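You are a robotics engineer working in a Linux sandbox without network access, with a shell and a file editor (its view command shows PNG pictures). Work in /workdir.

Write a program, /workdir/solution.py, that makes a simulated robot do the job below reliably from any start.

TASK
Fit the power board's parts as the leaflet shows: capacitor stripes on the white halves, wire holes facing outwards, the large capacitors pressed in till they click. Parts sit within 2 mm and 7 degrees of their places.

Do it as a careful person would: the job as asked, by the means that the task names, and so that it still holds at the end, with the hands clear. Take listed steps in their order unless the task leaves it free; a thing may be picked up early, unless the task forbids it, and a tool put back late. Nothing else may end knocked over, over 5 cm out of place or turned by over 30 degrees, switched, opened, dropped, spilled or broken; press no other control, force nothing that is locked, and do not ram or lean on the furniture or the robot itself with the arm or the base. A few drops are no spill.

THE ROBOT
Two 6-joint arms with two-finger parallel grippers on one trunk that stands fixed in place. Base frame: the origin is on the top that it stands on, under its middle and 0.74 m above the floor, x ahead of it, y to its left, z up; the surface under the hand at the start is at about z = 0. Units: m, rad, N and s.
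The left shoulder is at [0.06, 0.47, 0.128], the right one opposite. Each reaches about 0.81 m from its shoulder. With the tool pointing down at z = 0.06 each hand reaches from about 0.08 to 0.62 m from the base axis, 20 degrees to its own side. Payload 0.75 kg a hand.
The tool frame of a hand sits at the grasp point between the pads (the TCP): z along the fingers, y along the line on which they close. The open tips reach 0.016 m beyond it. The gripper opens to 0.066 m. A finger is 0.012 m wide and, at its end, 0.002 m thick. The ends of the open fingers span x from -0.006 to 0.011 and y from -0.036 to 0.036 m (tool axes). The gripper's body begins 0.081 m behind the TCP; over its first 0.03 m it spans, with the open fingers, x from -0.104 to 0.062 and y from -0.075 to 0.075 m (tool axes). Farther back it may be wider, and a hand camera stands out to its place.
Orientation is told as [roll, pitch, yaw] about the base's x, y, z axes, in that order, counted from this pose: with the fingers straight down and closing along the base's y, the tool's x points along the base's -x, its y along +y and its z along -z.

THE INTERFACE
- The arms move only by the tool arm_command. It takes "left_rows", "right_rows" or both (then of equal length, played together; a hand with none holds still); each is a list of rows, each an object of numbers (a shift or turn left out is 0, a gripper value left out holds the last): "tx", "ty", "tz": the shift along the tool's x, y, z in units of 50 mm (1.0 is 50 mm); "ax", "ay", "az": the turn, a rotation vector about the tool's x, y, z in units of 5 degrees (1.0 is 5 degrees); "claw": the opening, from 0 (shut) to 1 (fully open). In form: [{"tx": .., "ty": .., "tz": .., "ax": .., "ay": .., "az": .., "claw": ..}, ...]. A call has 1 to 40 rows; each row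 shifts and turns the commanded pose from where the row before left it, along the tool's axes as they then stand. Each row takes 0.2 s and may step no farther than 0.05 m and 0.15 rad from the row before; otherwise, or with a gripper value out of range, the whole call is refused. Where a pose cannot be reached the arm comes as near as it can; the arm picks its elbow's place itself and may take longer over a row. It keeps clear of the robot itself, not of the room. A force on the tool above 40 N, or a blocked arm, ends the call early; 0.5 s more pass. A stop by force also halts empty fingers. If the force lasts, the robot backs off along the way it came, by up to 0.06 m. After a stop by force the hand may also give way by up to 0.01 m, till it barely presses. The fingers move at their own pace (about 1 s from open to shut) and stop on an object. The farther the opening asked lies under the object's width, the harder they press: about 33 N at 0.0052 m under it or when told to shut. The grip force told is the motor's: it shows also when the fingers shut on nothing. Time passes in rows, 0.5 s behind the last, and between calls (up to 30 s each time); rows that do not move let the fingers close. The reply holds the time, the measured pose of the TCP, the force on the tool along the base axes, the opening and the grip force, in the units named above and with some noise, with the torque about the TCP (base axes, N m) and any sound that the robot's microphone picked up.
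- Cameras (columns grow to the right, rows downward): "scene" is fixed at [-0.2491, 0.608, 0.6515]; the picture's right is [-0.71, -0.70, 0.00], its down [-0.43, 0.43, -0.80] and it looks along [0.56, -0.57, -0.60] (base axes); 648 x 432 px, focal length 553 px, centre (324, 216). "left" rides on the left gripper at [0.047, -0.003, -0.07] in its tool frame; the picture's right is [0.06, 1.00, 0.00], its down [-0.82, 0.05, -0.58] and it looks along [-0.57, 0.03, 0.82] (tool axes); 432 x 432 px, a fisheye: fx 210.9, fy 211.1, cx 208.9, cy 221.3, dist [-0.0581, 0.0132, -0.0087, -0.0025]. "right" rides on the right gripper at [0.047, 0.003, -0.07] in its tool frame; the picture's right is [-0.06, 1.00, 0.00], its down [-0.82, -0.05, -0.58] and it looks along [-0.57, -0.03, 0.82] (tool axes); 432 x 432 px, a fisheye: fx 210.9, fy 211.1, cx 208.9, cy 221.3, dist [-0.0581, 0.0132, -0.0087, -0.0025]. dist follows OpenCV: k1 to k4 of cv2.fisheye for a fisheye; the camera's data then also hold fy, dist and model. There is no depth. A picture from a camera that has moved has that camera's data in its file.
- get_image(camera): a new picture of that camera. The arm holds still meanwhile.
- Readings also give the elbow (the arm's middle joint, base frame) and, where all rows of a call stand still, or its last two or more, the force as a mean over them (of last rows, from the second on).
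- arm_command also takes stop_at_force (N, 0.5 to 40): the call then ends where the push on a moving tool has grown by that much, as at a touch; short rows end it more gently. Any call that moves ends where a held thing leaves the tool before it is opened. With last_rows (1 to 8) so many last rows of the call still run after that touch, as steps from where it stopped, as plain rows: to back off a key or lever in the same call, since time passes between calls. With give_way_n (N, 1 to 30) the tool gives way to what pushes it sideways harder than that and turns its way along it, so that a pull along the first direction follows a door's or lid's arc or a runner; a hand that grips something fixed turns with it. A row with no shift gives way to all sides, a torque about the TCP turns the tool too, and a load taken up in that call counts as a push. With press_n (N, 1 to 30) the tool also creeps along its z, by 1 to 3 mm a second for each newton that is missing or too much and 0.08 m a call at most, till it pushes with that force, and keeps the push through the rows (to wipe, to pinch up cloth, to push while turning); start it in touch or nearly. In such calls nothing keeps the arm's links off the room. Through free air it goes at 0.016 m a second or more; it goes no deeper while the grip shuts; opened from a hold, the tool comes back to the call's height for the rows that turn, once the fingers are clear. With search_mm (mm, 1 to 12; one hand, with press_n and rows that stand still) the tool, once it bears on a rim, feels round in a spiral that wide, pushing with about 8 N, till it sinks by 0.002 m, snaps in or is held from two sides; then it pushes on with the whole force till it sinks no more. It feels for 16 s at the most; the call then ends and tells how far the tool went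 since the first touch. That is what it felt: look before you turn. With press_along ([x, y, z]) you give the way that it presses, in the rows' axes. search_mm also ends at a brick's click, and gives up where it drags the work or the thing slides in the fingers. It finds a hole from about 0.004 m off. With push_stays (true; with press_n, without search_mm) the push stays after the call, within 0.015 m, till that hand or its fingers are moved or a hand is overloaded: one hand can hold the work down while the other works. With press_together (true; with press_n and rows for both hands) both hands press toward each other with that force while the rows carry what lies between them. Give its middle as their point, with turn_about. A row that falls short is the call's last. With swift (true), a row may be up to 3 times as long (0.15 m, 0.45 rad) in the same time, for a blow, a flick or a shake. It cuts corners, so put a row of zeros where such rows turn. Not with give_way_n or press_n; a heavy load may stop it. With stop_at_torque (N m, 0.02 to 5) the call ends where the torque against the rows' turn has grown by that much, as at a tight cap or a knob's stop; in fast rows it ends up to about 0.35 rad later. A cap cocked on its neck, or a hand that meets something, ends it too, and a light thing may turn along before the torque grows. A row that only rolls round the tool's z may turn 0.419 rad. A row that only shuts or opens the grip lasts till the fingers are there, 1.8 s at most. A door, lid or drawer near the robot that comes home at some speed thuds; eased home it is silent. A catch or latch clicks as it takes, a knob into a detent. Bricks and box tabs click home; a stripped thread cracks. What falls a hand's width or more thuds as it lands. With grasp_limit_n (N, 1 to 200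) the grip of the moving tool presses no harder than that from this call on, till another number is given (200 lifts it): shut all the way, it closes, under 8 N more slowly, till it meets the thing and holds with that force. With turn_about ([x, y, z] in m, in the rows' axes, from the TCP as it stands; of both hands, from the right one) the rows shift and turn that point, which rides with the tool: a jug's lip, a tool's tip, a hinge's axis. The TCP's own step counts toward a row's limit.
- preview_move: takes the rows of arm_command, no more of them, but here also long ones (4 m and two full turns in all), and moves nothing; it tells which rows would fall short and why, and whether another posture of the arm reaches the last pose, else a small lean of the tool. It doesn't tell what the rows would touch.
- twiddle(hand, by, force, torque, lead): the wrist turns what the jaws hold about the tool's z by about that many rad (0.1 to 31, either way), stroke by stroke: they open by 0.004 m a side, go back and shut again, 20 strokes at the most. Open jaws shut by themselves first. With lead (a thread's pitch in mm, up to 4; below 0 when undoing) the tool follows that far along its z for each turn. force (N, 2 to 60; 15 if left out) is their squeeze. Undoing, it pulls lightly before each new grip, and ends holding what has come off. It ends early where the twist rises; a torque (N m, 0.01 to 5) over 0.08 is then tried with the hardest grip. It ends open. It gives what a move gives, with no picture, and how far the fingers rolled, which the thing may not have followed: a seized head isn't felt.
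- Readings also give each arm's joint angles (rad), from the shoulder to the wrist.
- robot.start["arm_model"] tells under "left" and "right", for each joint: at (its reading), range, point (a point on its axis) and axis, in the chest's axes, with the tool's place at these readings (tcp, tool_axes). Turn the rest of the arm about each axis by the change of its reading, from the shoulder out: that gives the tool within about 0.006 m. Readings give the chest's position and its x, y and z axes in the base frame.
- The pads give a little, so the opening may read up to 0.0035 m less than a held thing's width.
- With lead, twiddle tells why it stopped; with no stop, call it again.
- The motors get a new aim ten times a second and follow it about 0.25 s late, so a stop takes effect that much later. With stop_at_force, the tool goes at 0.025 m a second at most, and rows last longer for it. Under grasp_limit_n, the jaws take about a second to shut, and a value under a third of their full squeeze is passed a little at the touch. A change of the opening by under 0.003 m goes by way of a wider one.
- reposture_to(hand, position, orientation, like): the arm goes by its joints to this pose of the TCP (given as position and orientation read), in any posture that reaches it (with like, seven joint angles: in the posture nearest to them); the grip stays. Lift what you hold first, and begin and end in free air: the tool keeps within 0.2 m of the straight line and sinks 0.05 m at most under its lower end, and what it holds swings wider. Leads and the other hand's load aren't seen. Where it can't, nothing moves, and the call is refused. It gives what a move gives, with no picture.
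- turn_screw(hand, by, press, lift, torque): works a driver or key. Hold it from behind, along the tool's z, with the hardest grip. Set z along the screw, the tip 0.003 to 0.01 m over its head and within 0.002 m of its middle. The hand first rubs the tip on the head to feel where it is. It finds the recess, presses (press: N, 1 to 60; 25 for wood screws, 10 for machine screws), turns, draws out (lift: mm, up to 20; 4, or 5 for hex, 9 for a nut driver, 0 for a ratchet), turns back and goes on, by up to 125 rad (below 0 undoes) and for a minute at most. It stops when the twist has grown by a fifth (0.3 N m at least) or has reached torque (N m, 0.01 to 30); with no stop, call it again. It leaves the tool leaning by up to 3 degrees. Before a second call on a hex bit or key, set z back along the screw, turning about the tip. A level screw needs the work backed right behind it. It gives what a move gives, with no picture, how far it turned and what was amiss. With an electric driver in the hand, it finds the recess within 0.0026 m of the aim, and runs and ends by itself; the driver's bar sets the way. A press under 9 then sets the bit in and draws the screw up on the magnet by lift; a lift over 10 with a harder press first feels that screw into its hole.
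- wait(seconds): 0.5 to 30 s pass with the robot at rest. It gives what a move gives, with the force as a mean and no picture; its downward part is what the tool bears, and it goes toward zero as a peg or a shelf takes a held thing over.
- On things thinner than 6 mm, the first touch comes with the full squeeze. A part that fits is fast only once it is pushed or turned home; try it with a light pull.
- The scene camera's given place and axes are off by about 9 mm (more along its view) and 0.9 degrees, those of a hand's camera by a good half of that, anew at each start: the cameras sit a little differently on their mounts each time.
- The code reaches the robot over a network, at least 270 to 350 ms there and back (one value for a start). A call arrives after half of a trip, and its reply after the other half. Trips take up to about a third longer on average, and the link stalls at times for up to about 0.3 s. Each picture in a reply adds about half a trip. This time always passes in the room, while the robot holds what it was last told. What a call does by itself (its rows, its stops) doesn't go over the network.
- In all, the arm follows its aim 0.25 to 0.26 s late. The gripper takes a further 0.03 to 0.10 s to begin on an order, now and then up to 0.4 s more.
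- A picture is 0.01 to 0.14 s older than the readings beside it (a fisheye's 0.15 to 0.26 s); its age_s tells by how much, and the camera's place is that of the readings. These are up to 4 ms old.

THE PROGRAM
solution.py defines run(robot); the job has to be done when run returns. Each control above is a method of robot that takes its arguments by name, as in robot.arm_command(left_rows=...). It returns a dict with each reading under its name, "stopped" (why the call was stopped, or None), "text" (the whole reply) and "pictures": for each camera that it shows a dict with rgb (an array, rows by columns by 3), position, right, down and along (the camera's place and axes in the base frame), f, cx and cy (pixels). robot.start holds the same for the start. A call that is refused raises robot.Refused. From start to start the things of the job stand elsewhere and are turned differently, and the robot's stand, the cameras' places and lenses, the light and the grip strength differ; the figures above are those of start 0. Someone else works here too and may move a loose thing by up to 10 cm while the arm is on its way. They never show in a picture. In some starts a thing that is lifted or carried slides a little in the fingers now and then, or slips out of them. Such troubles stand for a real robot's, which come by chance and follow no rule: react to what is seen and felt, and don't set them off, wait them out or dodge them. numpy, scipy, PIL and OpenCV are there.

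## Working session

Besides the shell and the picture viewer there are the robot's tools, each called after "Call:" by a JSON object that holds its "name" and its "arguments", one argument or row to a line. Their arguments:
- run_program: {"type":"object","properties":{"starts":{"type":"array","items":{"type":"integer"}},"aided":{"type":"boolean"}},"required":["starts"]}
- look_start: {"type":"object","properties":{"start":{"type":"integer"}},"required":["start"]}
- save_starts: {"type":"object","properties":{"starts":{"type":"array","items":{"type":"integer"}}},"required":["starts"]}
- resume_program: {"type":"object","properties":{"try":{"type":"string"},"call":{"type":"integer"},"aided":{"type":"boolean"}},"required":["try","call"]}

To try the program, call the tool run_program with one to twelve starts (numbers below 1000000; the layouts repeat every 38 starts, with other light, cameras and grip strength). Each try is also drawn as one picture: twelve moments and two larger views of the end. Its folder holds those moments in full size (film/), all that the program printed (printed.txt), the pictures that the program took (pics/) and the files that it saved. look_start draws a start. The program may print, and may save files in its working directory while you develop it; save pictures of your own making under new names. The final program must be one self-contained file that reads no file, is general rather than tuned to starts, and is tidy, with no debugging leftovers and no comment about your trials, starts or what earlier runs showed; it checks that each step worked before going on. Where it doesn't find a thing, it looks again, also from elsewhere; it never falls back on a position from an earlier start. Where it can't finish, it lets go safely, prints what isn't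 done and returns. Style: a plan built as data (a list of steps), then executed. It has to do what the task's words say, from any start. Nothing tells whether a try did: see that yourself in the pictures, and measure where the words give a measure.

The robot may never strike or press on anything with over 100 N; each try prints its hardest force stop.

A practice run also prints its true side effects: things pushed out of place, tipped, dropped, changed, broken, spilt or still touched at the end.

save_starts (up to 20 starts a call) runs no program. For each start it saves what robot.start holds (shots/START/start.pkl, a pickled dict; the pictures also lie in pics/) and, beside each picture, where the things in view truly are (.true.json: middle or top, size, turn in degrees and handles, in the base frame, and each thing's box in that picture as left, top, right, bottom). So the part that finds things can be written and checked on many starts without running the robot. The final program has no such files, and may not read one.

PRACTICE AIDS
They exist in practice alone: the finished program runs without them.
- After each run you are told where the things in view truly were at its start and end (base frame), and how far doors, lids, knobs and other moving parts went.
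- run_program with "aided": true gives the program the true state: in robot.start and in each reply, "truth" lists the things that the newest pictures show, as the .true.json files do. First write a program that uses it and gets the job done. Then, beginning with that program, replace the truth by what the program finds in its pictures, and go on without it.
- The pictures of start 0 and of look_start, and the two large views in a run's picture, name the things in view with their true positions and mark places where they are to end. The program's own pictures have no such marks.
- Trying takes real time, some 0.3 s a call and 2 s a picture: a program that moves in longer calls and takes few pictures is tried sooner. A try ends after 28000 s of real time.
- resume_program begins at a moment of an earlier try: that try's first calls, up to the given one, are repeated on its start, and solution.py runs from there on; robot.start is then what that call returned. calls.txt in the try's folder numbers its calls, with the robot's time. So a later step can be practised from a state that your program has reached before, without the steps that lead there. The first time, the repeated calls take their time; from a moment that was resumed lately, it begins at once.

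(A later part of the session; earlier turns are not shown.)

```bash
cd /workdir; cat src/35_arm.py src/62_bench.py
```

```text
# ---------------------------------------------------------------- motion

FULL_OPENING = 0.066
ROW_SHIFT, ROW_TURN = 0.048, 0.145
STILL = {"tx": 0.0}


class Trouble(Exception):
    """A step did not work out."""


class Cramped(Trouble):
    """There is no room to get at a part."""


class Arm(Kinematics):
    """Drives one arm. The aims lead the motors by as much as friction and weight hold them back."""

    FRICTION = np.array([0.0022, 0.0025, 0.002, 0.0035, 0.0035, 0.003])
    LOADED_FRICTION = np.array([0.0, 0.00975, 0.0055, 0.0, 0.0, 0.0])
    SAG = np.array([0.0, 0.0165, 0.0075, 0.0, 0.001, 0.0])
    SCATTER = np.array([0.0017, 0.003, 0.003, 0.0025, 0.0025, 0.0025])
    STIFFNESS = np.array([43, 265, 227, 14, 37, 14])

    def __init__(self, side, robot, team):
        super().__init__(side, robot.start)
        self.robot, self.team, self.bias, self.clicked = robot, team, np.zeros(6), False
        self.read(robot.start)
        self.take_aim(self.at)

    def read(self, reply):
        roll, pitch, yaw = reply[self.side + "_orientation"]
        self.at = self.nominal_joints(pose(pointing(yaw, pitch, roll), reply[self.side + "_position"]))
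        self.opening = reply[self.side + "_grip_width"]
        self.clicked |= "snap" in str(reply.get("heard"))
        self.reply = reply

    def take_aim(self, guess):
        """Sets the aim to where the arm is, so that later rows count from a known pose. Else it is guessed."""
        told = {key: self.reply[f"{self.side}_{key}"] for key in ("position", "orientation")}
        try:
            reply = self.robot.reposture_to(hand=self.side, like=self.reply[self.side + "_joint angles"], **told)
        except self.robot.Refused:
            self.aim, self.aim_guessed = guess, True
            return
        self.aim, self.aim_guessed = self.at, False
        self.read(reply)

    def here(self):
        return self.tool(self.at)

    def look(self):
        view = View(self.robot.get_image(camera=self.side)["pictures"][self.side], self.grey)
        self.at = self.nominal_joints(view.told @ inverse(self.told_mount))
        view.arm, view.joints = self, self.at
        view.pose = self.camera(self.at)
        return view

    def rows(self, aims):
        """The rows that take the aim through these joint angles."""
        rows, before = [], self.nominal(self.aim)
        for q in aims:
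            goal = self.nominal(q)
            distance, angle = apart(before, goal)
            count = int(max(distance / ROW_SHIFT, angle / ROW_TURN)) + 1
            for after in [blend(before, goal, (i + 1) / count) for i in range(count)]:
                step = to_twist(inverse(before) @ after) / np.repeat([5 * DEG, 0.05], 3)
                rows.append(dict(zip(("ax", "ay", "az", "tx", "ty", "tz"), step.tolist())))
                before = after
            self.aim = q
        return rows

    def send(self, rows, **options):
        """Plays rows. A stop resets the aims of both arms, and a pose out of reach that of this one."""
        held_back = False
        for i in range(0, len(rows), 40):
            self.read(self.robot.arm_command(**{self.side + "_rows": rows[i:i + 40]}, **options))
            held_back |= f"{self.side} hand out of reach" in self.reply["text"]
            stopped = self.reply["stopped"]
            if stopped:
                for arm in self.team:
                    arm.read(self.reply)
                    arm.take_aim(arm.at)
                raise Trouble(f"the {self.side} arm was stopped: {stopped}")
        if held_back:
            self.barred.append(self.aim)
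            self.take_aim(self.at)

    def lead(self, q, directions):
        """How far the aim lies from a posture at which the joints arrive in these directions."""
        load = self.load(q)
        return self.bias - self.SAG * load + directions * (self.FRICTION + self.LOADED_FRICTION * abs(load))

    def rise(self, q, tip=np.eye(4)):
        """How fast each joint lifts the tool, or a frame that rides on it."""
        heights = np.array([(self.tool(q + d) @ tip)[2, 3] for d in np.eye(7, 6) * 1e-5])
        return (heights[:6] - heights[6]) / 1e-5

    def follow(self, path, opening=None, rest=0, free=True, push=0.0, **options):
        """Moves the motors along a path of joint angles, through free air or pushing down with a force.

        A joint that is not to move keeps its aim.
        """
        aims, aim, before, asked = [], self.aim, self.at, np.zeros(6, bool)
        for q in path:
            moving = abs(q - before) > 0.0005
            lead = self.lead(q, np.sign(q - before))
            if push:
                lead -= push * self.rise(q) / self.STIFFNESS
            aim, before = np.where(moving, q + lead, aim), np.where(moving, q, before)
            aims.append(aim)
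            asked |= moving
        rows = self.rows(aims) + [STILL] * rest
        if opening is not None:
            rows[0]["claw"] = min(opening / FULL_OPENING, 1.0)
        self.send(rows, **options)
        if free:
            distance, angle = apart(self.nominal(before), self.nominal(self.at))
            if distance > 0.018 or angle > 7 * DEG:
                self.take_aim(self.aim + self.at - before)
                raise Trouble(f"the {self.side} arm fell short of its aim")
            if rest:
                self.bias = np.clip(self.bias + 0.2 * asked * np.clip(before - self.at, -0.008, 0.008), -0.015, 0.015)

    def sink(self, tip, height):
        """Lowers a frame on the tool by the shoulder alone, which keeps it steadiest, to a height or onto a stop."""
        step = np.zeros(6)
        step[1] = (height - (self.here() @ tip)[2, 3]) / self.rise(self.at, tip)[1]
        self.follow([self.at + step], rest=1, free=False)

    def bear(self, force, tip=np.eye(4)):
        """Presses a frame on the tool straight down with a force (N), and in no other way. With none, it just stays down."""
        rise = self.rise(self.at, tip)
        lead = self.lead(self.at, -np.sign(rise) * (abs(rise) > 0.1) * (1.0 if force else 0.7))
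        self.send(self.rows([self.at + lead - force * rise / self.STIFFNESS]) + [STILL] * 2)

    def grip(self, opening):
        self.send([{"claw": min(opening / FULL_OPENING, 1.0)}])

    def correction(self, goal, tip, tolerance, loose=()):
        """The miss of a frame that rides on the tool, in tolerances, and the joint steps that mend it best.

        Every joint that moves adds scatter, so as few move as need be. Loose joints are left to a later move.
        """
        def miss(q):
            now = self.tool(q) @ tip
            return np.r_[rotvec(goal[:3, :3] @ now[:3, :3].T), goal[:3, 3] - now[:3, 3]] / tolerance

        error = miss(self.at)
        J = np.stack([(error - miss(self.at + d)) / 1e-5 for d in np.eye(6) * 1e-5], 1)
        options = []
        for chosen in itertools.product((False, True), repeat=6):
            used = np.array(chosen)
            if used[list(loose)].all():
                step = np.zeros(6)
                step[used] = np.linalg.lstsq(J[:, used], error, rcond=None)[0]
                left = np.linalg.norm(error - J @ step)
                step[list(loose)], used[list(loose)] = 0, False
                options.append((np.hypot(left, np.linalg.norm((J * self.SCATTER)[:, used])), step))
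        return options[0][0], min(options[1:], key=lambda option: option[0])[1]

    def settle(self, goal, tolerance, tip=np.eye(4), loose=(), tries=2):
        """Brings the tool, or a frame that rides on it, to a pose near by. Tells the miss in tolerances."""
        miss, step = self.correction(goal, tip, tolerance, loose)
        for _ in range(tries):
            if miss > 1:
                self.follow([self.at + step], rest=1)
                miss, step = self.correction(goal, tip, tolerance, loose)
        return miss

    def joint_line(self, start, goal, pace=0.88):
        """Joint angles from start to goal, a row apart."""
        tools = [self.nominal(start + (goal - start) * t) for t in np.linspace(0, 1, 9)]
        steps = np.array([apart(a, b) for a, b in zip(tools, tools[1:])]) / [ROW_SHIFT, ROW_TURN]
        count = int(8 * steps.max() / pace) + 1
        return [start + (goal - start) * (i + 1) / count for i in range(count)]

    def move(self, tools, step=0.012, **options):
        """Moves the tool in straight lines through these poses."""
        path = [self.at]
        for start, goal in zip([self.here()] + tools, tools):
            distance, angle = apart(start, goal)
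            count = int(max(distance / step, angle / 0.12)) + 1
            for i in range(count):
                q = self.joints(blend(start, goal, (i + 1) / count))
                if q is None or np.any(q < JOINT_LOW) or np.any(q > JOINT_HIGH) or abs(q - path[-1]).max() > 1:
                    raise Trouble(f"the {self.side} arm does not reach far enough")
                path.append(q)
        self.follow(path[1:], **options)


def within(degrees, sideways, height):
    """A tolerance for Arm.settle, from degrees and millimetres."""
    return np.array([degrees * DEG] * 3 + [sideways * MM] * 2 + [height * MM])


# ---------------------------------------------------------------- looking round

# Yaw, pitch and roll (degrees), distance and aim beside the board's middle (m), for the right arm.
CALIBRATION_POSES = [(150, 20, 0, 0.09, 0, -0.04), (110, -10, 15, 0.11, 0, 0.02), (70, 25, -20, 0.1, -0.02, -0.04),
                     (30, -15, 20, 0.09, 0.02, 0), (0, 10, 0, 0.13, 0, -0.03), (20, 30, 10, 0.08, 0, -0.05),
                     (-80, 0, 35, 0.1, 0, -0.03)]
# Points that spread over each arm's half of the table, for the left arm.
SURVEY_POINTS = [(0.34, 0.08), (0.48, 0.08), (0.48, 0.24), (0.48, 0.4), (0.34, 0.42), (0.34, 0.24),
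                 (0.2, 0.36), (0.2, 0.22), (0.06, 0.24), (0.12, 0.08)]
WORK_AREA = box((-50, 680), (-440, 565), (-10, 100))


class Bench(Cell):
    """Finds the board, the fixtures and the parts."""

    def __init__(self, robot):
        super().__init__(robot)
        self.calibration, self.pattern, self.board_in_doubt = None, None, False
        self.blocks, self.foreign, self.blocks_in_doubt = Solids(), Solids(), True
        self.survey_shifts = itertools.cycle([(0, 0), (0.06, -0.06), (-0.05, 0.06)])

    @property
    def board(self):
        return self.calibration.board

    def move_board(self, board):
        """Notes a new pose of the board, with its holder and the parts in it."""
        for part in self.parts:
            if part.fitted:
                part.pose = board @ inverse(self.board) @ part.pose
        self.calibration.board = board
        self.screens = HOLDER.at(board) + self.blocks + self.foreign
        self.fixtures = self.screens + BEYOND

    def track_board(self, view):
        """Makes sure from a hand's picture that the board is where it was, and follows small shifts."""
        held = self.solids(view.arm).at(view.arm.here())
        board, agreed = self.pattern.refine(view, self.board, self.solids() + held)
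        if agreed < 0.52:
            self.board_in_doubt = True
            raise Trouble("the board does not show where it was")
        self.move_board(board)

    def find_board(self):
        """Looks for the board anew, from above and from changing sides."""
        arm, views = next(arm for arm in self.arms[::-1] if not self.held(arm)), []
        for _ in range(4):
            before = self.board
            view = self.look_at(arm, before[:3, 3], 0.21, views)
            if view:
                views.append(view)
                board, agreed = self.pattern.search(view, before, self.solids())
                if agreed > 0.4:
                    self.move_board(board)
                    if agreed > 0.52 and apart(before, board)[0] < 0.01:
                        self.board_in_doubt = False
                        return
        raise Trouble("the board was not found again")

    def board_aims(self):
        """Points at which to look for the board, the likeliest first."""
        if self.calibration:
            return [self.board[:3, 3]] * 4
        guesses = board_guesses(View(self.robot.get_image(camera="scene")["pictures"]["scene"]))
        return [M[:3, 3] for M in guesses[:1]] + [(x, y, BOARD_TOP) for x in (0.25, 0.36) for y in (0, 0.12, -0.12)]

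    def sight_board(self, arm):
        """Takes pictures till one shows the board's holes."""
        aims, shun = self.board_aims(), []
        for _ in range(10):
            view = self.look_at(arm, aims[0], 0.19, shun) if aims else None
            guesses = board_guesses(view) if view else []
            for guess in guesses:
                calibration = self.calibration or Calibration(self.arms, guess)
                if calibration.add(view, 0.06 if self.calibration else 0.02):
                    self.calibration = calibration
                    return
            aims, shun = [M[:3, 3] for M in guesses[:1]] + aims[1:], shun[-1:] + [view] * bool(view)
        raise Trouble(f"the {arm.side} camera did not find the board")

    def calibration_postures(self, arm):
        """Postures that show the board from many sides. The tool leans where the board is far."""
        for yaw, pitch, roll, distance, dx, dy in CALIBRATION_POSES:
            for lean in (0, 8, 16, 24):
                R = rx(arm.sign * lean * DEG) @ pointing(arm.sign * yaw * DEG, pitch * DEG, arm.sign * roll * DEG)
                point = self.board[:3, 3] + (dx, arm.sign * dy, 0) - R @ ry(-27 * DEG) @ UP * distance
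                q = arm.reach(pose(R, np.maximum(point, (-1, -1, 0.085))))
                if q is not None and clearance(arm, q, self.carried(arm), self.scenery()) > -0.006:
                    yield q
                    break

    def calibrate(self):
        """Learns the board's pose and the arms' errors from views of the board."""
        for arm in self.arms:
            self.park(arm)
        for arm in self.arms:
            self.sight_board(arm)
            count = 1
            for q in self.calibration_postures(arm):
                self.travel(arm, q, rest=3)
                count += self.calibration.add(self.look(arm), 0.03 if count < 2 else 0.014)
            self.park(arm)
            if count < 3:
                raise Trouble(f"the {arm.side} camera saw too little of the board")
        self.pattern = BoardPattern(self.calibration.views(), self.board)

    def floors_at(self, point):
        """The heights on which a part may lie at a point: none where it can't be one of this job's."""
        here = speck(point)
        mounts = column(62, (0, 90)) + together(
            (column(110, (-128, 0)) + box((-250, 0), (-106, 106), (-128, 0))).at(shift(*arm.shoulder)) for arm in self.arms)
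        if WORK_AREA.gap(here) > 0 or (self.foreign + mounts).gap(here) < -0.002:
            return []
        rooms = {BLOCK_TOP: self.blocks.gap(here), BOARD_TOP: HOLDER.at(self.board).gap(here)}
        beneath = [height for height, room in rooms.items() if room < (0.018 if height == BLOCK_TOP else 0.012)]
        reach = abs(moved(inverse(self.board), point)[:2]) - (0.1, 0.05)
        return beneath if reach.max() < 0 else [0.0] + beneath

    def pictures_of(self, points, distance):
        views = [self.look_at(self.nearest_arm((x, y, 0)), (x, y, 0), distance) for x, y in points]
        return [view for view in views if view]

    def survey(self):
        """Looks over the whole table for the fixtures and the loose parts, from other places each time."""
        views, points = [], np.add(SURVEY_POINTS, next(self.survey_shifts))
        for arm in self.arms:
            views += self.pictures_of(points * (1, SIDE[arm.side]), 0.24)
            self.park(arm)
        if self.blocks_in_doubt:
            found = zip(find_fixtures(views), (self.blocks, self.foreign))
            self.blocks, self.foreign = (max(pair, key=lambda solids: len(solids.corners)) for pair in found)
            self.blocks_in_doubt = False
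            self.move_board(self.board)
            for view in views:
                view.block(self.screens)
        holder = HOLDER.at(self.board)
        self.renew(views, list(KINDS), lambda point: holder.gap(speck(point)) > -0.002)

    def search(self, name, point):
        """Looks round a point for the parts that look like one kind."""
        steps = np.array([(0, 0), (0.08, 0), (0, 0.08), (-0.08, 0), (0, -0.08)])
        views = self.pictures_of(np.clip(point[:2] + steps, (0.05, -0.4), (0.55, 0.5)), 0.2)
        self.renew(views, alike(name), lambda other: np.linalg.norm((other - point)[:2]) < 0.18)

    def renew(self, views, names, covered):
        """Replaces the loose parts of these kinds in a region by those that the pictures show."""
        self.parts = [part for part in self.parts if not (part.loose and part.kind.name in names and covered(part.centre))]
        known, holder = self.solids(), HOLDER.at(self.board)
        wanted = Counter(name for name, *_ in LEAFLET if name in names) - Counter(
            part.kind.name for part in self.parts if part.certainty > SURE)

        def floors_at(point):
            return covered(point) and known.gap(speck(point)) > 0 and self.floors_at(point)

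        for part in find_parts(views, {name: wanted[name] for name in names}, floors_at, known + holder + self.foreign):
            if part.certainty > SURE or holder.gap(speck(part.centre)) > -0.002:
                self.parts.append(part)

    def examine(self, part):
        """Takes a close look at what may be a part, and notes what is there instead of it."""
        self.parts.remove(part)
        neighbours, point = self.solids(), part.centre
        self.parts.append(part)
        views = []
        for _ in range(2):
            views += filter(None, [self.look_at(self.nearest_arm(point), point, 0.14, views)])
        self.parts.remove(part)
        if views:
            found = identify(views, point, alike(part.kind.name), self.floors_at(point) or [0.0], neighbours)
            fitted = together(other.solids() for other in self.parts if other.fitted)
            if found.certainty > SURE and found.solids().gap(fitted) > -0.004:
                found.odds = {found.kind.name: found.certainty}
                self.parts.append(found)
                return found
        return None

    def locate(self, name, wanted):
        """A loose part of a kind of which so many are left: one on the board, else the leftmost. It looks ever wider."""
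        def precedence(part):
            return HOLDER.at(self.board).gap(speck(part.centre)) < 0, part.centre[1]

        lost = []
        for widen in (lambda: [self.search(name, point) for point in lost], self.survey, None):
            while hopes := sorted((part for part in self.parts if part.loose and part.odds.get(name, 0) > FAINT),
                                  key=lambda part: -part.odds[name]):
                part = max([part for part in hopes[:wanted] if part.odds[name] > SURE] or hopes[:1], key=precedence)
                found = self.examine(part)
                if found and found.kind.name == name:
                    return found
                if not found and part.certainty > SURE:
                    lost.append(part.centre)
            if widen:
                widen()
        raise Trouble(f"no {name} was found")
```

```bash
cd /workdir; ls -t dev/*.py | head -8; for s in 49 53 57; do echo "### $s"; grep -E "TROUBLE|SEARCH|PRESS|SHOVE|PUT_DOWN|MAKE|FIND|CRASH|surveyed|seat .* [3-4] " runs/030_start$s/trace.txt | cut -c1-170; echo pecks $(grep -c " peck " runs/030_start$s/trace.txt); done; grep -l "'free'" dev/*.py
```

```text
dev/hooks.py
dev/m8.py
dev/m7.py
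dev/m6.py
dev/m5.py
dev/m4.py
dev/m3.py
dev/m2.py
### 49
 185  surveyed 16 blocks 2 cpu 90
2047  seat film capacitor 4 0.74 [ 0.8 -0.3 -0.1] [ 0.  -0.8 -0.1] 
2047  seat buzzer 4 0.73 [0.7 0.6 0.1] [ 0.1 -0.8 -0.4] 
2047  seat screw terminal 4 0.61 [ 0.4 -0.3 -0.6] [-0.1 -0.6  0.3] 
2047  seat screw terminal 4 0.65 [-0.8 -0.6 -0.5] [-0.4 -0.6  0.5] 
2047  seat choke 4 0.58 [ 0.5 -0.3 -0. ] [-0.2 -0.7 -0.3] 
2047  seat small capacitor 4 0.32 [1.7 0.8 0.1] [-0.7  0.2 -0.2] 
2047  seat small capacitor 4 0.37 [-0.2 -0.7  0.9] [ 0.7  0.1 -0.4] 
2047  seat power relay 4 0.67 [ 0.1  0.4 -0.3] [-0.8 -0.7 -0.3] 
2047  seat power relay 4 0.68 [ 0.6 -0.6 -0.1] [ 0.2 -0.5 -0.3] 
2047  seat power relay 4 0.66 [0.9 0.3 0.1] [-0.4 -0.3 -0.2] 
2047  seat transformer 4 0.68 [ 0.1  0.6 -0.2] [-0.4 -0.6 -0.6] 
2047  seat heat sink 4 0.42 [ 0.  -0.2  0.3] [-0.2 -0.5 -0.5] 
2047  seat large capacitor 4 0.45 [0.1 0.5 0.4] [-0.5 -0.4  0.5] 
2047  seat large capacitor 4 0.52 [-0.1  0.1  0.1] [ 0.1 -0.5  0.5] 
pecks 17
### 53
 182  surveyed 14 blocks 2 cpu 94
 697  TROUBLE the left arm was stopped: stopped in row 8 (left hand): the held thing left the tool; the commanded pose is now the measured one ['advance', 'inspect', 'fol
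 711   SEARCH screw terminal [ 0.147 -0.014  0.014]
 742  SHOVE screw terminal
1383  TROUBLE the small capacitor does not show where it was ['advance', 'hand_over', 'close_on', 'spot']
1554  TROUBLE the left arm was stopped: stopped in row 34 (left hand): the held thing left the tool; the commanded pose is now the measured one ['travel', 'go', 'follow',
1560   SEARCH power relay [0.056 0.07  0.016]
2524  TROUBLE the right arm was stopped: stopped in row 11 (right hand): the held thing left the tool; the commanded pose is now the measured one ['advance', 'inspect', '
2536   SEARCH large capacitor [0.15  0.004 0.018]
2721  SHOVE large capacitor
2901  seat film capacitor 4 0.69 [ 0.1  0.3 -0.4] [-0.1  0.5 -0. ] 
2901  seat buzzer 4 0.70 [-0.8 -1.1  0. ] [-0.1  0.4 -0.4] 
2901  seat screw terminal 4 0.56 [-0.3 -0.3 -0.3] [-0.4 -0.2  0.3] 
2901  seat screw terminal 4 0.58 [-0.5 -0.3 -0.5] [-0.1 -0.3  0.4] 
2901  seat choke 4 0.58 [-0.3 -0.6 -0. ] [-0.1 -0.4  0.2] 
2901  seat small capacitor 4 0.33 [ 0.9 -0.3  0.3] [-0.4 -0.2 -0.1] 
2901  seat small capacitor 4 0.36 [ 0.2 -0.4 -0.6] [ 0.6 -0.2  0.3] 
2901  seat power relay 4 0.73 [ 0.7 -0.1 -0.1] [-0.  -0.1  0.1] 
2901  seat power relay 4 0.66 [ 0.6  0.5 -0.7] [-0.6 -0.1 -0.1] 
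2901  seat power relay 4 0.65 [ 0.6 -0.5 -0.3] [ 0.2 -0.3 -0.3] 
2901  seat transformer 4 0.66 [-0.3  0.2 -0.2] [-0.2  0.1 -0.3] 
2901  seat heat sink 4 0.41 [ 0.1 -0.2  0.2] [-0.  -0.  -0.3] 
2901  seat large capacitor 4 0.46 [-0.3 -0.3  0.2] [ 0.4 -0.1  0.7] 
2901  seat large capacitor 4 0.50 [-0.5  0.5  0.3] [ 0.4 -0.3  0.4] 
pecks 27
### 57
 174  surveyed 14 blocks 2 cpu 100
1947  seat large capacitor 4 0.44 [ 0.8 -7.3  1.8] [ 2.2 -0.3  0.9] 
1947  PRESS HOME
1988  seat film capacitor 4 0.77 [-4.9 -0.4 -0. ] [ 0.2 -1.8 -0.5] 
1988  seat buzzer 4 0.71 [-1.1 -0.3 -0. ] [-0.  -0.  -0.1] 
1988  seat screw terminal 4 0.62 [ 1.6  0.5 -0.2] [0.1 0.2 0.1] 
1988  seat screw terminal 4 0.67 [ 1.4  0.  -0.1] [ 0.2  0.3 -0. ] 
1988  seat choke 4 0.57 [-0.1 -0.9 -0. ] [-0.2 -0.1 -0.6] 
1988  seat small capacitor 4 0.39 [ 0.1 -0.3 -0.3] [-0.1 -0.1 -0.2] 
1988  seat small capacitor 4 0.40 [ 0.5 -0.   0.3] [-0.  -0.2  0.2] 
1988  seat power relay 4 0.70 [-0.3 -0.2  0. ] [ 0.2 -0.2  0. ] 
1988  seat power relay 4 0.72 [ 0.6 -0.3  0.1] [ 0.2  0.2 -0. ] 
1988  seat power relay 4 0.72 [ 0.2 -0.6 -0.8] [ 0.2  0.5 -0.3] 
1988  seat transformer 4 0.69 [ 0.4 -0.2  0. ] [-0.2  0.1 -0. ] 
1988  seat heat sink 4 0.42 [ 0.1 -0.   0.4] [-0.1  0.2  0.1] 
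1988  seat large capacitor 4 0.56 [-0.2  0.   0.3] [0.4 0.1 0.8] 
1988  seat large capacitor 4 0.58 [-0.   0.1  0. ] [-0.3  0.3  0.8] 
pecks 15
dev/hooks.py
dev/m8.py
```

```bash
cd /workdir; cat src/10_geometry.py src/15_solids.py src/20_view.py src/30_kinematics.py src/37_travel.py
```

```text
import itertools
from collections import Counter
from collections.abc import Callable
from contextlib import contextmanager, suppress
from dataclasses import dataclass
from functools import cached_property, lru_cache

import cv2
import numpy as np
from scipy.optimize import least_squares
from scipy.sparse import csr_array
from scipy.spatial import cKDTree

MM = 1e-3
DEG = np.pi / 180
UP = np.array([0.0, 0.0, 1.0])


# ---------------------------------------------------------------- geometry

def rx(a):
    c, s = np.cos(a), np.sin(a)
    return np.array([[1, 0, 0], [0, c, -s], [0, s, c]])


def ry(a):
    c, s = np.cos(a), np.sin(a)
    return np.array([[c, 0, s], [0, 1, 0], [-s, 0, c]])


def rz(a):
    c, s = np.cos(a), np.sin(a)
    return np.array([[c, -s, 0], [s, c, 0], [0, 0, 1]])


def turn(vector):
    """The rotation matrix of a rotation vector."""
    return cv2.Rodrigues(np.array(vector, float))[0]


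def rotvec(R):
    """The rotation vector of a rotation matrix."""
    v = np.array([R[2, 1] - R[1, 2], R[0, 2] - R[2, 0], R[1, 0] - R[0, 1]]) / 2
    s, c = np.linalg.norm(v), (np.trace(R) - 1) / 2
    if s > 1e-6:
        return v * (np.arctan2(s, c) / s)
    return v if c > 0 else cv2.Rodrigues(np.array(R, float))[0].ravel()


def pose(R=None, p=(0, 0, 0)):
    M = np.eye(4)
    if R is not None:
        M[:3, :3] = R
    M[:3, 3] = p
    return M


def shift(x=0.0, y=0.0, z=0.0):
    return pose(None, (x, y, z))


def inverse(M):
    return pose(M[:3, :3].T, -M[:3, :3].T @ M[:3, 3])


def from_twist(x):
    """The pose of six numbers: a rotation vector and a shift."""
    return pose(turn(x[:3]), x[3:6])


def to_twist(M):
    return np.concatenate([rotvec(M[:3, :3]), M[:3, 3]])


def moved(M, points):
    return np.asarray(points) @ M[:3, :3].T + M[:3, 3]


def unit(v):
    return v / np.maximum(np.linalg.norm(v, axis=-1, keepdims=True), 1e-12)


def blend(A, B, t):
    """The pose at the share t of the straight way from A to B."""
    R = A[:3, :3] @ turn(t * rotvec(A[:3, :3].T @ B[:3, :3]))
    return pose(R, A[:3, 3] * (1 - t) + B[:3, 3] * t)


def apart(A, B):
    """Distance and angle between two poses."""
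    return np.linalg.norm(A[:3, 3] - B[:3, 3]), np.linalg.norm(rotvec(A[:3, :3].T @ B[:3, :3]))


DOWN = np.diag([-1.0, 1.0, -1.0])


def pointing(yaw=0.0, pitch=0.0, roll=0.0):
    """A tool orientation, counted from the fingers pointing straight down."""
    return rz(yaw) @ ry(pitch) @ rx(roll) @ DOWN


# ---------------------------------------------------------------- solids

class Solids:
    """Convex bodies, each given by its corners and its faces' outward normals."""

    FAR = 0.06

    def __init__(self, corners=np.zeros((0, 16, 3)), normals=np.zeros((0, 10, 3))):
        self.corners, self.normals = corners, normals

    def __add__(self, other):
        return Solids(np.concatenate([self.corners, other.corners]), np.concatenate([self.normals, other.normals]))

    def __getitem__(self, index):
        return Solids(self.corners[index], self.normals[index])

    def at(self, M):
        return Solids(moved(M, self.corners), self.normals @ M[:3, :3].T)

    @cached_property
    def bounds(self):
        return self.corners.min(1), self.corners.max(1)

    @cached_property
    def offsets(self):
        return (self.normals @ self.corners.transpose(0, 2, 1)).max(2)

    def gap(self, other):
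        """The least room between these bodies and those, never overrated; below 0 they overlap."""
        (low, high), (other_low, other_high) = self.bounds, other.bounds
        room = np.maximum(low[:, None] - other_high, other_low - high[:, None]).max(2)
        i, j = np.nonzero(room < self.FAR)
        if not len(i):
            return self.FAR
        room = room[i, j]
        for a, m, b, n in ((self, i, other, j), (other, j, self, i)):
            beyond = (a.normals[m] @ b.corners[n].transpose(0, 2, 1)).min(2) - a.offsets[m]
            room = np.maximum(room, beyond.max(1))
        return min(room.min(), self.FAR)

    def in_cone(self, eye, along, slope):
        """Those of the bodies that may show in a cone of sight."""
        low, high = self.bounds
        way, radius = (low + high) / 2 - eye, np.linalg.norm(high - low, axis=1) / 2
        ahead = way @ along
        return self[np.linalg.norm(way - ahead[:, None] * along, axis=1) < ahead * slope + radius * np.hypot(1, slope)]

    def first_hit(self, eye, directions):
        """How far rays from the eye go till they meet a body."""
        first = np.full(len(directions), np.inf)
        for normals, offsets in zip(self.normals, self.offsets):
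            slope = normals @ directions.T
            ahead = (offsets - normals @ eye)[:, None] / np.where(abs(slope) < 1e-9, 1e-9, slope)
            enter, leave = np.where(slope <= -1e-9, ahead, 0).max(0), np.where(slope > -1e-9, ahead, np.inf).min(0)
            first = np.where(enter < leave, np.minimum(enter, first), first)
        return first


def prism(bottom, top):
    """The body between two polygons of four or eight corners (mm)."""
    bottom, top = np.array(bottom) * MM, np.array(top) * MM
    corners = np.vstack([bottom, top])
    sides = np.cross(np.roll(top, 1, 0) - bottom, np.roll(bottom, 1, 0) - top)
    ends = [np.cross(p[len(p) // 2] - p[0], p[-1] - p[1]) for p in (bottom, top)]
    normals = unit(np.vstack([sides, *ends]))
    on_faces = np.vstack([(bottom + top) / 2, bottom.mean(0), top.mean(0)])
    normals *= np.sign(((on_faces - corners.mean(0)) * normals).sum(1))[:, None]
    return Solids(np.resize(corners, (1, 16, 3)), np.resize(normals, (1, 10, 3)))


def rectangle(x, y, z):
    return [(x[0], y[0], z), (x[1], y[0], z), (x[1], y[1], z), (x[0], y[1], z)]


def box(x, y, z):
    """A box from its spans in mm."""
    return prism(rectangle(x, y, z[0]), rectangle(x, y, z[1]))


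def column(radius, z):
    """An eight-sided body round a cylinder on the z axis (mm)."""
    angles = (np.arange(8) + 0.5) * np.pi / 4
    ring = np.c_[np.cos(angles), np.sin(angles), 0 * angles] * radius * 1.05
    return prism(ring + UP * z[0], ring + UP * z[1])


def together(solids):
    return sum(solids, Solids())


# ---------------------------------------------------------------- pictures

def tints(rgb, grey):
    """Log brightness, log red/green and log blue/green beside the table's grey."""
    red, green, blue = np.moveaxis(np.log((rgb + np.float32(10)) / (grey + 10).astype(np.float32)), -1, 0)
    return np.stack([(red + green + blue) / 3, red - green, blue - green], -1)


def table_grey(rgb, usual=None):
    """The colour of the bare table in a picture. Without the camera's usual one, the table must fill much of it."""
    pixels = rgb[::5, ::5].reshape(-1, 3).astype(float)
    usual = np.median(pixels[pixels[:, 1] > 70], 0) if usual is None else usual
    plain = (abs(tints(pixels, usual)) < (0.35, 0.07, 0.07)).all(1)
    return np.median(pixels[plain], 0) if plain.sum() > 200 else usual


class View:
    """A picture with its lens and its camera's pose."""

    WIDEST = 1.35
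    CIRCLE = 205

    def __init__(self, data, grey=None):
        self.rgb = np.asarray(data["rgb"], np.uint8)
        self.grey = table_grey(self.rgb, grey)
        self.focal = np.array([data["f"], data.get("fy", data["f"])])
        self.centre = np.array([data["cx"], data["cy"]])
        self.dist = np.array(data["dist"]) if data.get("model") == "fisheye" else None
        u, _, v = np.linalg.svd(np.array([data["right"], data["down"], data["along"]]).T)
        self.told = pose(u @ v, data["position"])
        self.pose = self.told
        self.arm = None
        self.joints = None
        self.blockers, self.clear = Solids(), None

    def _bent(self, t):
        u, k = t * t, self.dist
        return t * (1 + u * (k[0] + u * (k[1] + u * (k[2] + u * k[3]))))

    def pixels(self, points, camera=None):
        camera = self.pose if camera is None else camera
        X = (points - camera[:3, 3]) @ camera[:3, :3]
        if self.dist is None:
            return X[..., :2] / np.maximum(X[..., 2:], 1e-6) * self.focal + self.centre
        r = np.maximum(np.hypot(X[..., 0], X[..., 1]), 1e-12)
        bent = self._bent(np.minimum(np.arctan2(r, X[..., 2]), self.WIDEST))
        return X[..., :2] * (bent / r)[..., None] * self.focal + self.centre

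    def rays(self, uv, camera=None):
        camera = self.pose if camera is None else camera
        m = (np.asarray(uv, float) - self.centre) / self.focal
        r = np.maximum(np.hypot(m[..., 0], m[..., 1]), 1e-12)
        if self.dist is None:
            t = np.arctan(r)
        else:
            table = np.linspace(0, self.WIDEST, 400)
            t = np.interp(r, self._bent(table), table)
        local = np.concatenate([m * (np.sin(t) / r)[..., None], np.cos(t)[..., None]], -1)
        return local @ camera[:3, :3].T

    def shows(self, uv):
        """Whether these pixels lie in the picture and inside the lens' circle."""
        inside = ((uv > 2) & (uv < np.array(self.rgb.shape[1::-1]) - 3)).all(-1)
        return inside if self.dist is None else inside & (np.linalg.norm(uv - self.centre, axis=-1) < self.CIRCLE)

    def block(self, solids):
        """Adds things that block the sight."""
        self.blockers, self.clear = self.blockers + solids, None

    def worth(self, points):
        """How good this picture is for points on the table: best from near by and from above, and unblocked."""
        if self.clear is None:
            uv = np.stack(np.meshgrid(*(np.arange(0, n, 4) + 1.5 for n in self.rgb.shape[1::-1])), -1)
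            tall = self.blockers[self.blockers.bounds[1][:, 2] > 0.035]
            free = np.isinf(tall.first_hit(self.pose[:3, 3], self.rays(uv).reshape(-1, 3))).reshape(uv.shape[:2])
            self.clear = cv2.erode((free & self.shows(uv)).astype(np.float32), np.ones((5, 5)))
        way = points - self.pose[:3, 3]
        squared = (way * way).sum(-1)
        return sample(self.clear, (self.pixels(points) - 1.5) / 4) * way[..., 2] ** 4 / squared ** 3 * (squared < 0.42 ** 2)

    def flat(self, plane, reach, scale, blockers=Solids()):
        """A rectangle of a plane, redrawn at so many pixels to a millimetre: its colours, and where it is in sight."""
        xs, ys = (np.arange(-round(r * scale), round(r * scale) + 1) / scale for r in reach)
        points = moved(plane, np.stack(np.broadcast_arrays(xs, ys[:, None], 0.0), -1) * MM)
        uv, step = self.pixels(points), max(1, round(2 * scale))
        ways = points[::step, ::step] - self.pose[:3, 3]
        depth = (self.blockers + blockers).first_hit(self.pose[:3, 3], unit(ways).reshape(-1, 3)).reshape(ways.shape[:2])
        free = cv2.erode(np.float32(depth > np.linalg.norm(ways, axis=-1) - 0.003), np.ones((3, 3)))
        free = cv2.resize(free, uv.shape[1::-1], interpolation=cv2.INTER_NEAREST) * self.shows(uv)
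        return sample(self.rgb.astype(np.float32), uv) / self.grey.astype(np.float32), free


def detail(values, seen):
    """The fine pattern of a picture that is only partly in sight."""
    fine, coarse = (cv2.GaussianBlur(values * seen, (0, 0), blur) / (cv2.GaussianBlur(seen, (0, 0), blur) + 1e-4)
                    for blur in (1.2, 5))
    return (fine - coarse) * (seen > 0)


def agreement(a, b):
    """How alike two patterns are, up to 1."""
    return (a * b).sum() / np.sqrt((a * a).sum() * (b * b).sum() + 1e-12)


def sample(image, uv):
    """The image's values at an array of pixel places."""
    flat = np.asarray(uv, np.float32).reshape(-1, 2)
    n = len(flat)
    grid = np.zeros((max(1, -(-n // 1024)) * 1024, 2), np.float32)
    grid[:n] = flat
    values = cv2.remap(image, grid.reshape(-1, 1024, 2), None, cv2.INTER_LINEAR)
    return values.reshape((-1,) + image.shape[2:])[:n].reshape(uv.shape[:-1] + image.shape[2:])


# ---------------------------------------------------------------- kinematics

SIDE = {"left": 1.0, "right": -1.0}
ELBOW_OFFSET, UPPER_ARM, FOREARM, HAND = 0.05955, 0.3, 0.3, 0.19974
STRETCHED = 0.3
JOINT_LOW = np.array([-3.054, -1.815, 0.035, -3.054, -1.833, -3.054])
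JOINT_HIGH = np.array([3.054, 1.222, 3.107, 3.054, 2.199, 3.054])
EASY_LOW = np.array([-1.5, -1.2, 0.42, -2.6, 0.25, -2.96])
EASY_HIGH = np.array([2.2, 1.17, 3.0, 2.6, 2.13, 2.96])

# A finger's cross sections from its tip back: z, span in x and span in y from its pad (mm).
FINGER = [(16, (0, 10), (0, 2)), (0, (-6, 12), (0.5, 7.5)), (-35, (-22, 17), (2, 20)),
          (-52, (-30, 30), (3, 25)), (-80, (-27, 27), (3, 25))]
PALM = (box((-34, 34), (-75, 75), (-112, -77)) + box((30, 62), (-15, 15), (-118, -64))
        + box((-112, -30), (-24, 24), (-142, -86)) + column(42, (-225, -110)))
FOREARM_BODY = column(36, (-35, 310))
UPPER_ARM_BODY = box((-30, 30), (-35, 35), (0, 270)) + box((-30, 100), (-48, 48), (255, 335))
BASE_BODY = column(100, (-128, -112)) + column(68, (-112, 30)) + box((-200, -60), (-50, 50), (-128, -80))
FINGER_BODY = together(prism(rectangle(x0, y0, z0), rectangle(x1, y1, z1))
                       for (z0, x0, y0), (z1, x1, y1) in zip(FINGER, FINGER[1:]))
PAD = np.array([0.004, 0.0, 0.009])

# The robot holds the balls of its hand off those of the arm's foot: x, y, z and radius. Each has a twin at -y.
FINGER_BALLS = np.array([(2, 1, 2, 17), (-16, 12, -40, 19), (22, 18, -49, 13), (19, 17, -25, 7)]) * MM
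PALM_BALLS = np.array([(6, 58, -91, 26), (57, 0, -88, 12), (-90, 22, -112, 21)]) * MM
FOOT_BALLS = np.array([(84, 50, 73, 18), (68, 17, 58, 39), (-21, 58, 59, 51), (48, 56, 55, 38), (3, 0, 143, 36)]) * MM


def fingers(opening):
    one = FINGER_BODY.at(shift(y=opening / 2))
    return one + one.at(np.diag([1.0, -1, 1, 1]))


def hand(opening):
    return fingers(opening) + PALM


class Kinematics:
    """One arm's joints and tool, as its motors tell them and as they truly lie."""

    SPREAD = np.repeat([0.02, 0.003, 0.04, 0.04, 0.012, 0.005, 0.004], 3)

    def __init__(self, side, start):
        self.side, self.sign = side, -SIDE[side]
        model = start["arm_model"][side]
        chest = np.array(start["chest position"])
        self.shoulder = chest + model["point"][1]
        self.base, self.barred = BASE_BODY.at(shift(*self.shoulder)), []
        tool = self.nominal(np.array(model["at"])[[0, 1, 3, 4, 5, 6]])
        view = View(start["pictures"][side])
        self.told_mount, self.grey = inverse(tool) @ view.told, view.grey
        self.set_errors(np.zeros(len(self.SPREAD)))

    def set_errors(self, x):
        """Takes the errors of the stand (6), the joints (6), the camera's mount (6) and sag (3)."""
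        self.errors = x
        self.stand = shift(*self.shoulder) @ from_twist(x[:6]) @ shift(*-self.shoulder)
        self.mount = self.told_mount @ from_twist(x[12:18])

    def chain(self, q):
        """The nominal poses of the tool, the forearm and the upper arm."""
        upper = rz(self.sign * q[0]) @ ry(q[1])
        elbow = self.shoulder + upper @ [ELBOW_OFFSET, 0, UPPER_ARM]
        fore = upper @ ry(q[2])
        wrist = elbow + fore[:, 2] * FOREARM
        R = fore @ rz(self.sign * q[3]) @ ry(q[4]) @ rz(self.sign * q[5])
        return pose(R, wrist + R[:, 2] * HAND), pose(fore, elbow), pose(upper, self.shoulder)

    def nominal(self, q):
        return self.chain(q)[0]

    def nominal_joints(self, tool):
        """The joints for a nominal tool pose. Beyond the arm's length they stretch it towards that pose."""
        w = tool[:3, 3] - tool[:3, 2] * HAND - self.shoulder
        upper, bend = np.hypot(ELBOW_OFFSET, UPPER_ARM), np.arctan2(ELBOW_OFFSET, UPPER_ARM)
        c = np.clip((w @ w - upper ** 2 - FOREARM ** 2) / (2 * upper * FOREARM), -1, 1)
        waist, elbow = np.arctan2(w[1], w[0]), np.arccos(c)
        lift = np.arctan2(np.hypot(w[0], w[1]), w[2])
        lift -= np.arctan2(FOREARM * np.sin(elbow), upper + FOREARM * c)
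        X = (rz(waist) @ ry(lift + elbow)).T @ tool[:3, :3]
        return np.array([self.sign * waist, lift - bend, elbow + bend,
                         self.sign * np.arctan2(X[1, 2], X[0, 2]),
                         np.arccos(np.clip(X[2, 2], -1, 1)),
                         self.sign * np.arctan2(X[2, 1], -X[2, 0])])

    @staticmethod
    def load(q):
        """The moments of the arm's weight on its joints, roughly."""
        fore = q[1] + q[2]
        wrist = np.sin(fore) * np.cos(q[4]) + np.cos(fore) * np.sin(q[4]) * np.cos(q[3])
        return np.array([0, np.sin(q[1] + 0.2) + 0.6 * np.sin(fore), np.sin(fore), 0, wrist, 0])

    def joint_errors(self, q):
        """How far the links lie from the motors' angles."""
        return self.errors[6:12] + np.repeat(self.errors[18:21], 2) * self.load(q)

    def tool(self, q):
        return self.stand @ self.nominal(q + self.joint_errors(q))

    def camera(self, q):
        return self.tool(q) @ self.mount

    def joints(self, tool):
        """The motors' angles that bring the tool truly to this pose, or None."""
        q = self.nominal_joints(inverse(self.stand) @ tool)
        if q[2] < STRETCHED:
            return None
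        q = q - self.joint_errors(q - self.errors[6:12])
        q[5] = (q[5] + np.pi) % (2 * np.pi) - np.pi
        return q

    def leeway(self, q, opening):
        """How far the hand is from where the robot holds it off the arm's foot."""
        balls = np.vstack([FINGER_BALLS + (0, opening / 2, 0, 0), PALM_BALLS])
        balls = np.vstack([balls, balls * (1, -1, 1, 1)])
        centres = moved(self.nominal(q), balls[:, :3]) - self.shoulder * (1, 1, 0)
        centres[:, 1] = abs(centres[:, 1])
        return (np.linalg.norm(centres[:, None] - FOOT_BALLS[:, :3], axis=-1) - balls[:, 3:] - FOOT_BALLS[:, 3]).min()

    def reach(self, tool, opening=0.0):
        """Like joints, but only well within the joints' ranges, and clear of straight postures and of the arm's foot."""
        q = self.joints(tool)
        if q is None or np.any(q < EASY_LOW) or np.any(q > EASY_HIGH):
            return None
        near = np.linalg.norm(tool[:3, 3] - self.shoulder) < 0.3
        if near and (self.leeway(q, opening) < 0.002 or any(abs(q - other).max() < 0.08 for other in self.barred)):
            return None
        return q

    def bodies(self, q, carried):
        """What the tool carries, with the forearm, and apart from them the upper arm."""
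        tool, fore, upper = (self.stand @ M for M in self.chain(q + self.joint_errors(q)))
        return carried.at(tool) + FOREARM_BODY.at(fore), UPPER_ARM_BODY.at(upper)


# ---------------------------------------------------------------- ways through the room

TABLE = box((-1500, 1500), (-1500, 1500), (-300, 0))
POST = column(52, (0, 85)) + prism(rectangle((-30, 30), (-30, 30), 60), rectangle((-190, -110), (-40, 40), 560))
BEYOND = box((300, 900), (548, 900), (0, 125)) + box((560, 900), (580, 900), (0, 350)) + box((200, 900), (-900, -470), (0, 80))


def effort(a, b):
    """How long the way between two postures is, roughly in seconds."""
    return np.linalg.norm((b - a) * [2, 2, 1.5, 0.8, 1, 0.8])


def clearance(arm, q, carried, obstacles):
    """The room that an arm in this posture has to the obstacles and to itself."""
    front, upper = arm.bodies(q, carried)
    return min(front.gap(obstacles), front[:-1].gap(upper + arm.base))


def is_clear(arm, stops, room_at, room):
    """Whether the way through these postures keeps its distance, which may shrink towards its ends."""
    way = [stops[0]] + [q for a, b in zip(stops, stops[1:]) for q in arm.joint_line(a, b, 0.4)]
    first, last = (room_at(q) - MM for q in (way[0], way[-1]))
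    order = np.random.default_rng(0).permutation(len(way))
    return all(room_at(way[i]) > min(room, first + 0.15 * room * i, last + 0.15 * room * (len(way) - 1 - i)) for i in order)


def ways_out(arm, q):
    """Postures that lie above or behind a posture."""
    tool = arm.tool(q)
    poses = [shift(z=up) @ tool for up in (0.04, 0.09, 0.16)] + [tool @ shift(z=-back) for back in (0.05, 0.12)]
    raised = [q - [0, lift, 0, 0, 0, 0] for lift in (0.15, 0.35) if q[1] - lift > EASY_LOW[1]]
    return [p for p in map(arm.reach, poses) if p is not None] + raised


def find_way(arm, goal, opening, carried, obstacles):
    """A clear way from the arm's posture to another, as postures a row apart, or None."""
    def length(stops):
        return sum(effort(a, b) + 0.03 for a, b in zip(stops, stops[1:]))

    def room_at(q):
        return min(clearance(arm, q, carried, obstacles), 2 * arm.leeway(q, opening))

    outs = [[]] + [[q] for q in ways_out(arm, arm.at)]
    ins = [[]] + [[q] for q in ways_out(arm, goal)]
    options = sorted(([arm.at, *a, *b, goal] for a in outs for b in ins), key=length)
    rng = np.random.default_rng(0)
    detours = []
    for stops in options * 4:
        middle = (arm.at + goal) / 2 + rng.normal(size=6) * [0.3, 0.25, 0.25, 0.3, 0.3, 0.8] - [0, 0.3, 0, 0, 0, 0]
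        half = len(stops) // 2
        detours.append([*stops[:half], np.clip(middle, EASY_LOW, EASY_HIGH), *stops[half:]])
    for room, stops in itertools.product((0.02, 0.008), options + sorted(detours, key=length)):
        if is_clear(arm, stops, room_at, room):
            return [q for a, b in zip(stops, stops[1:]) for q in arm.joint_line(a, b)]
    return None
```

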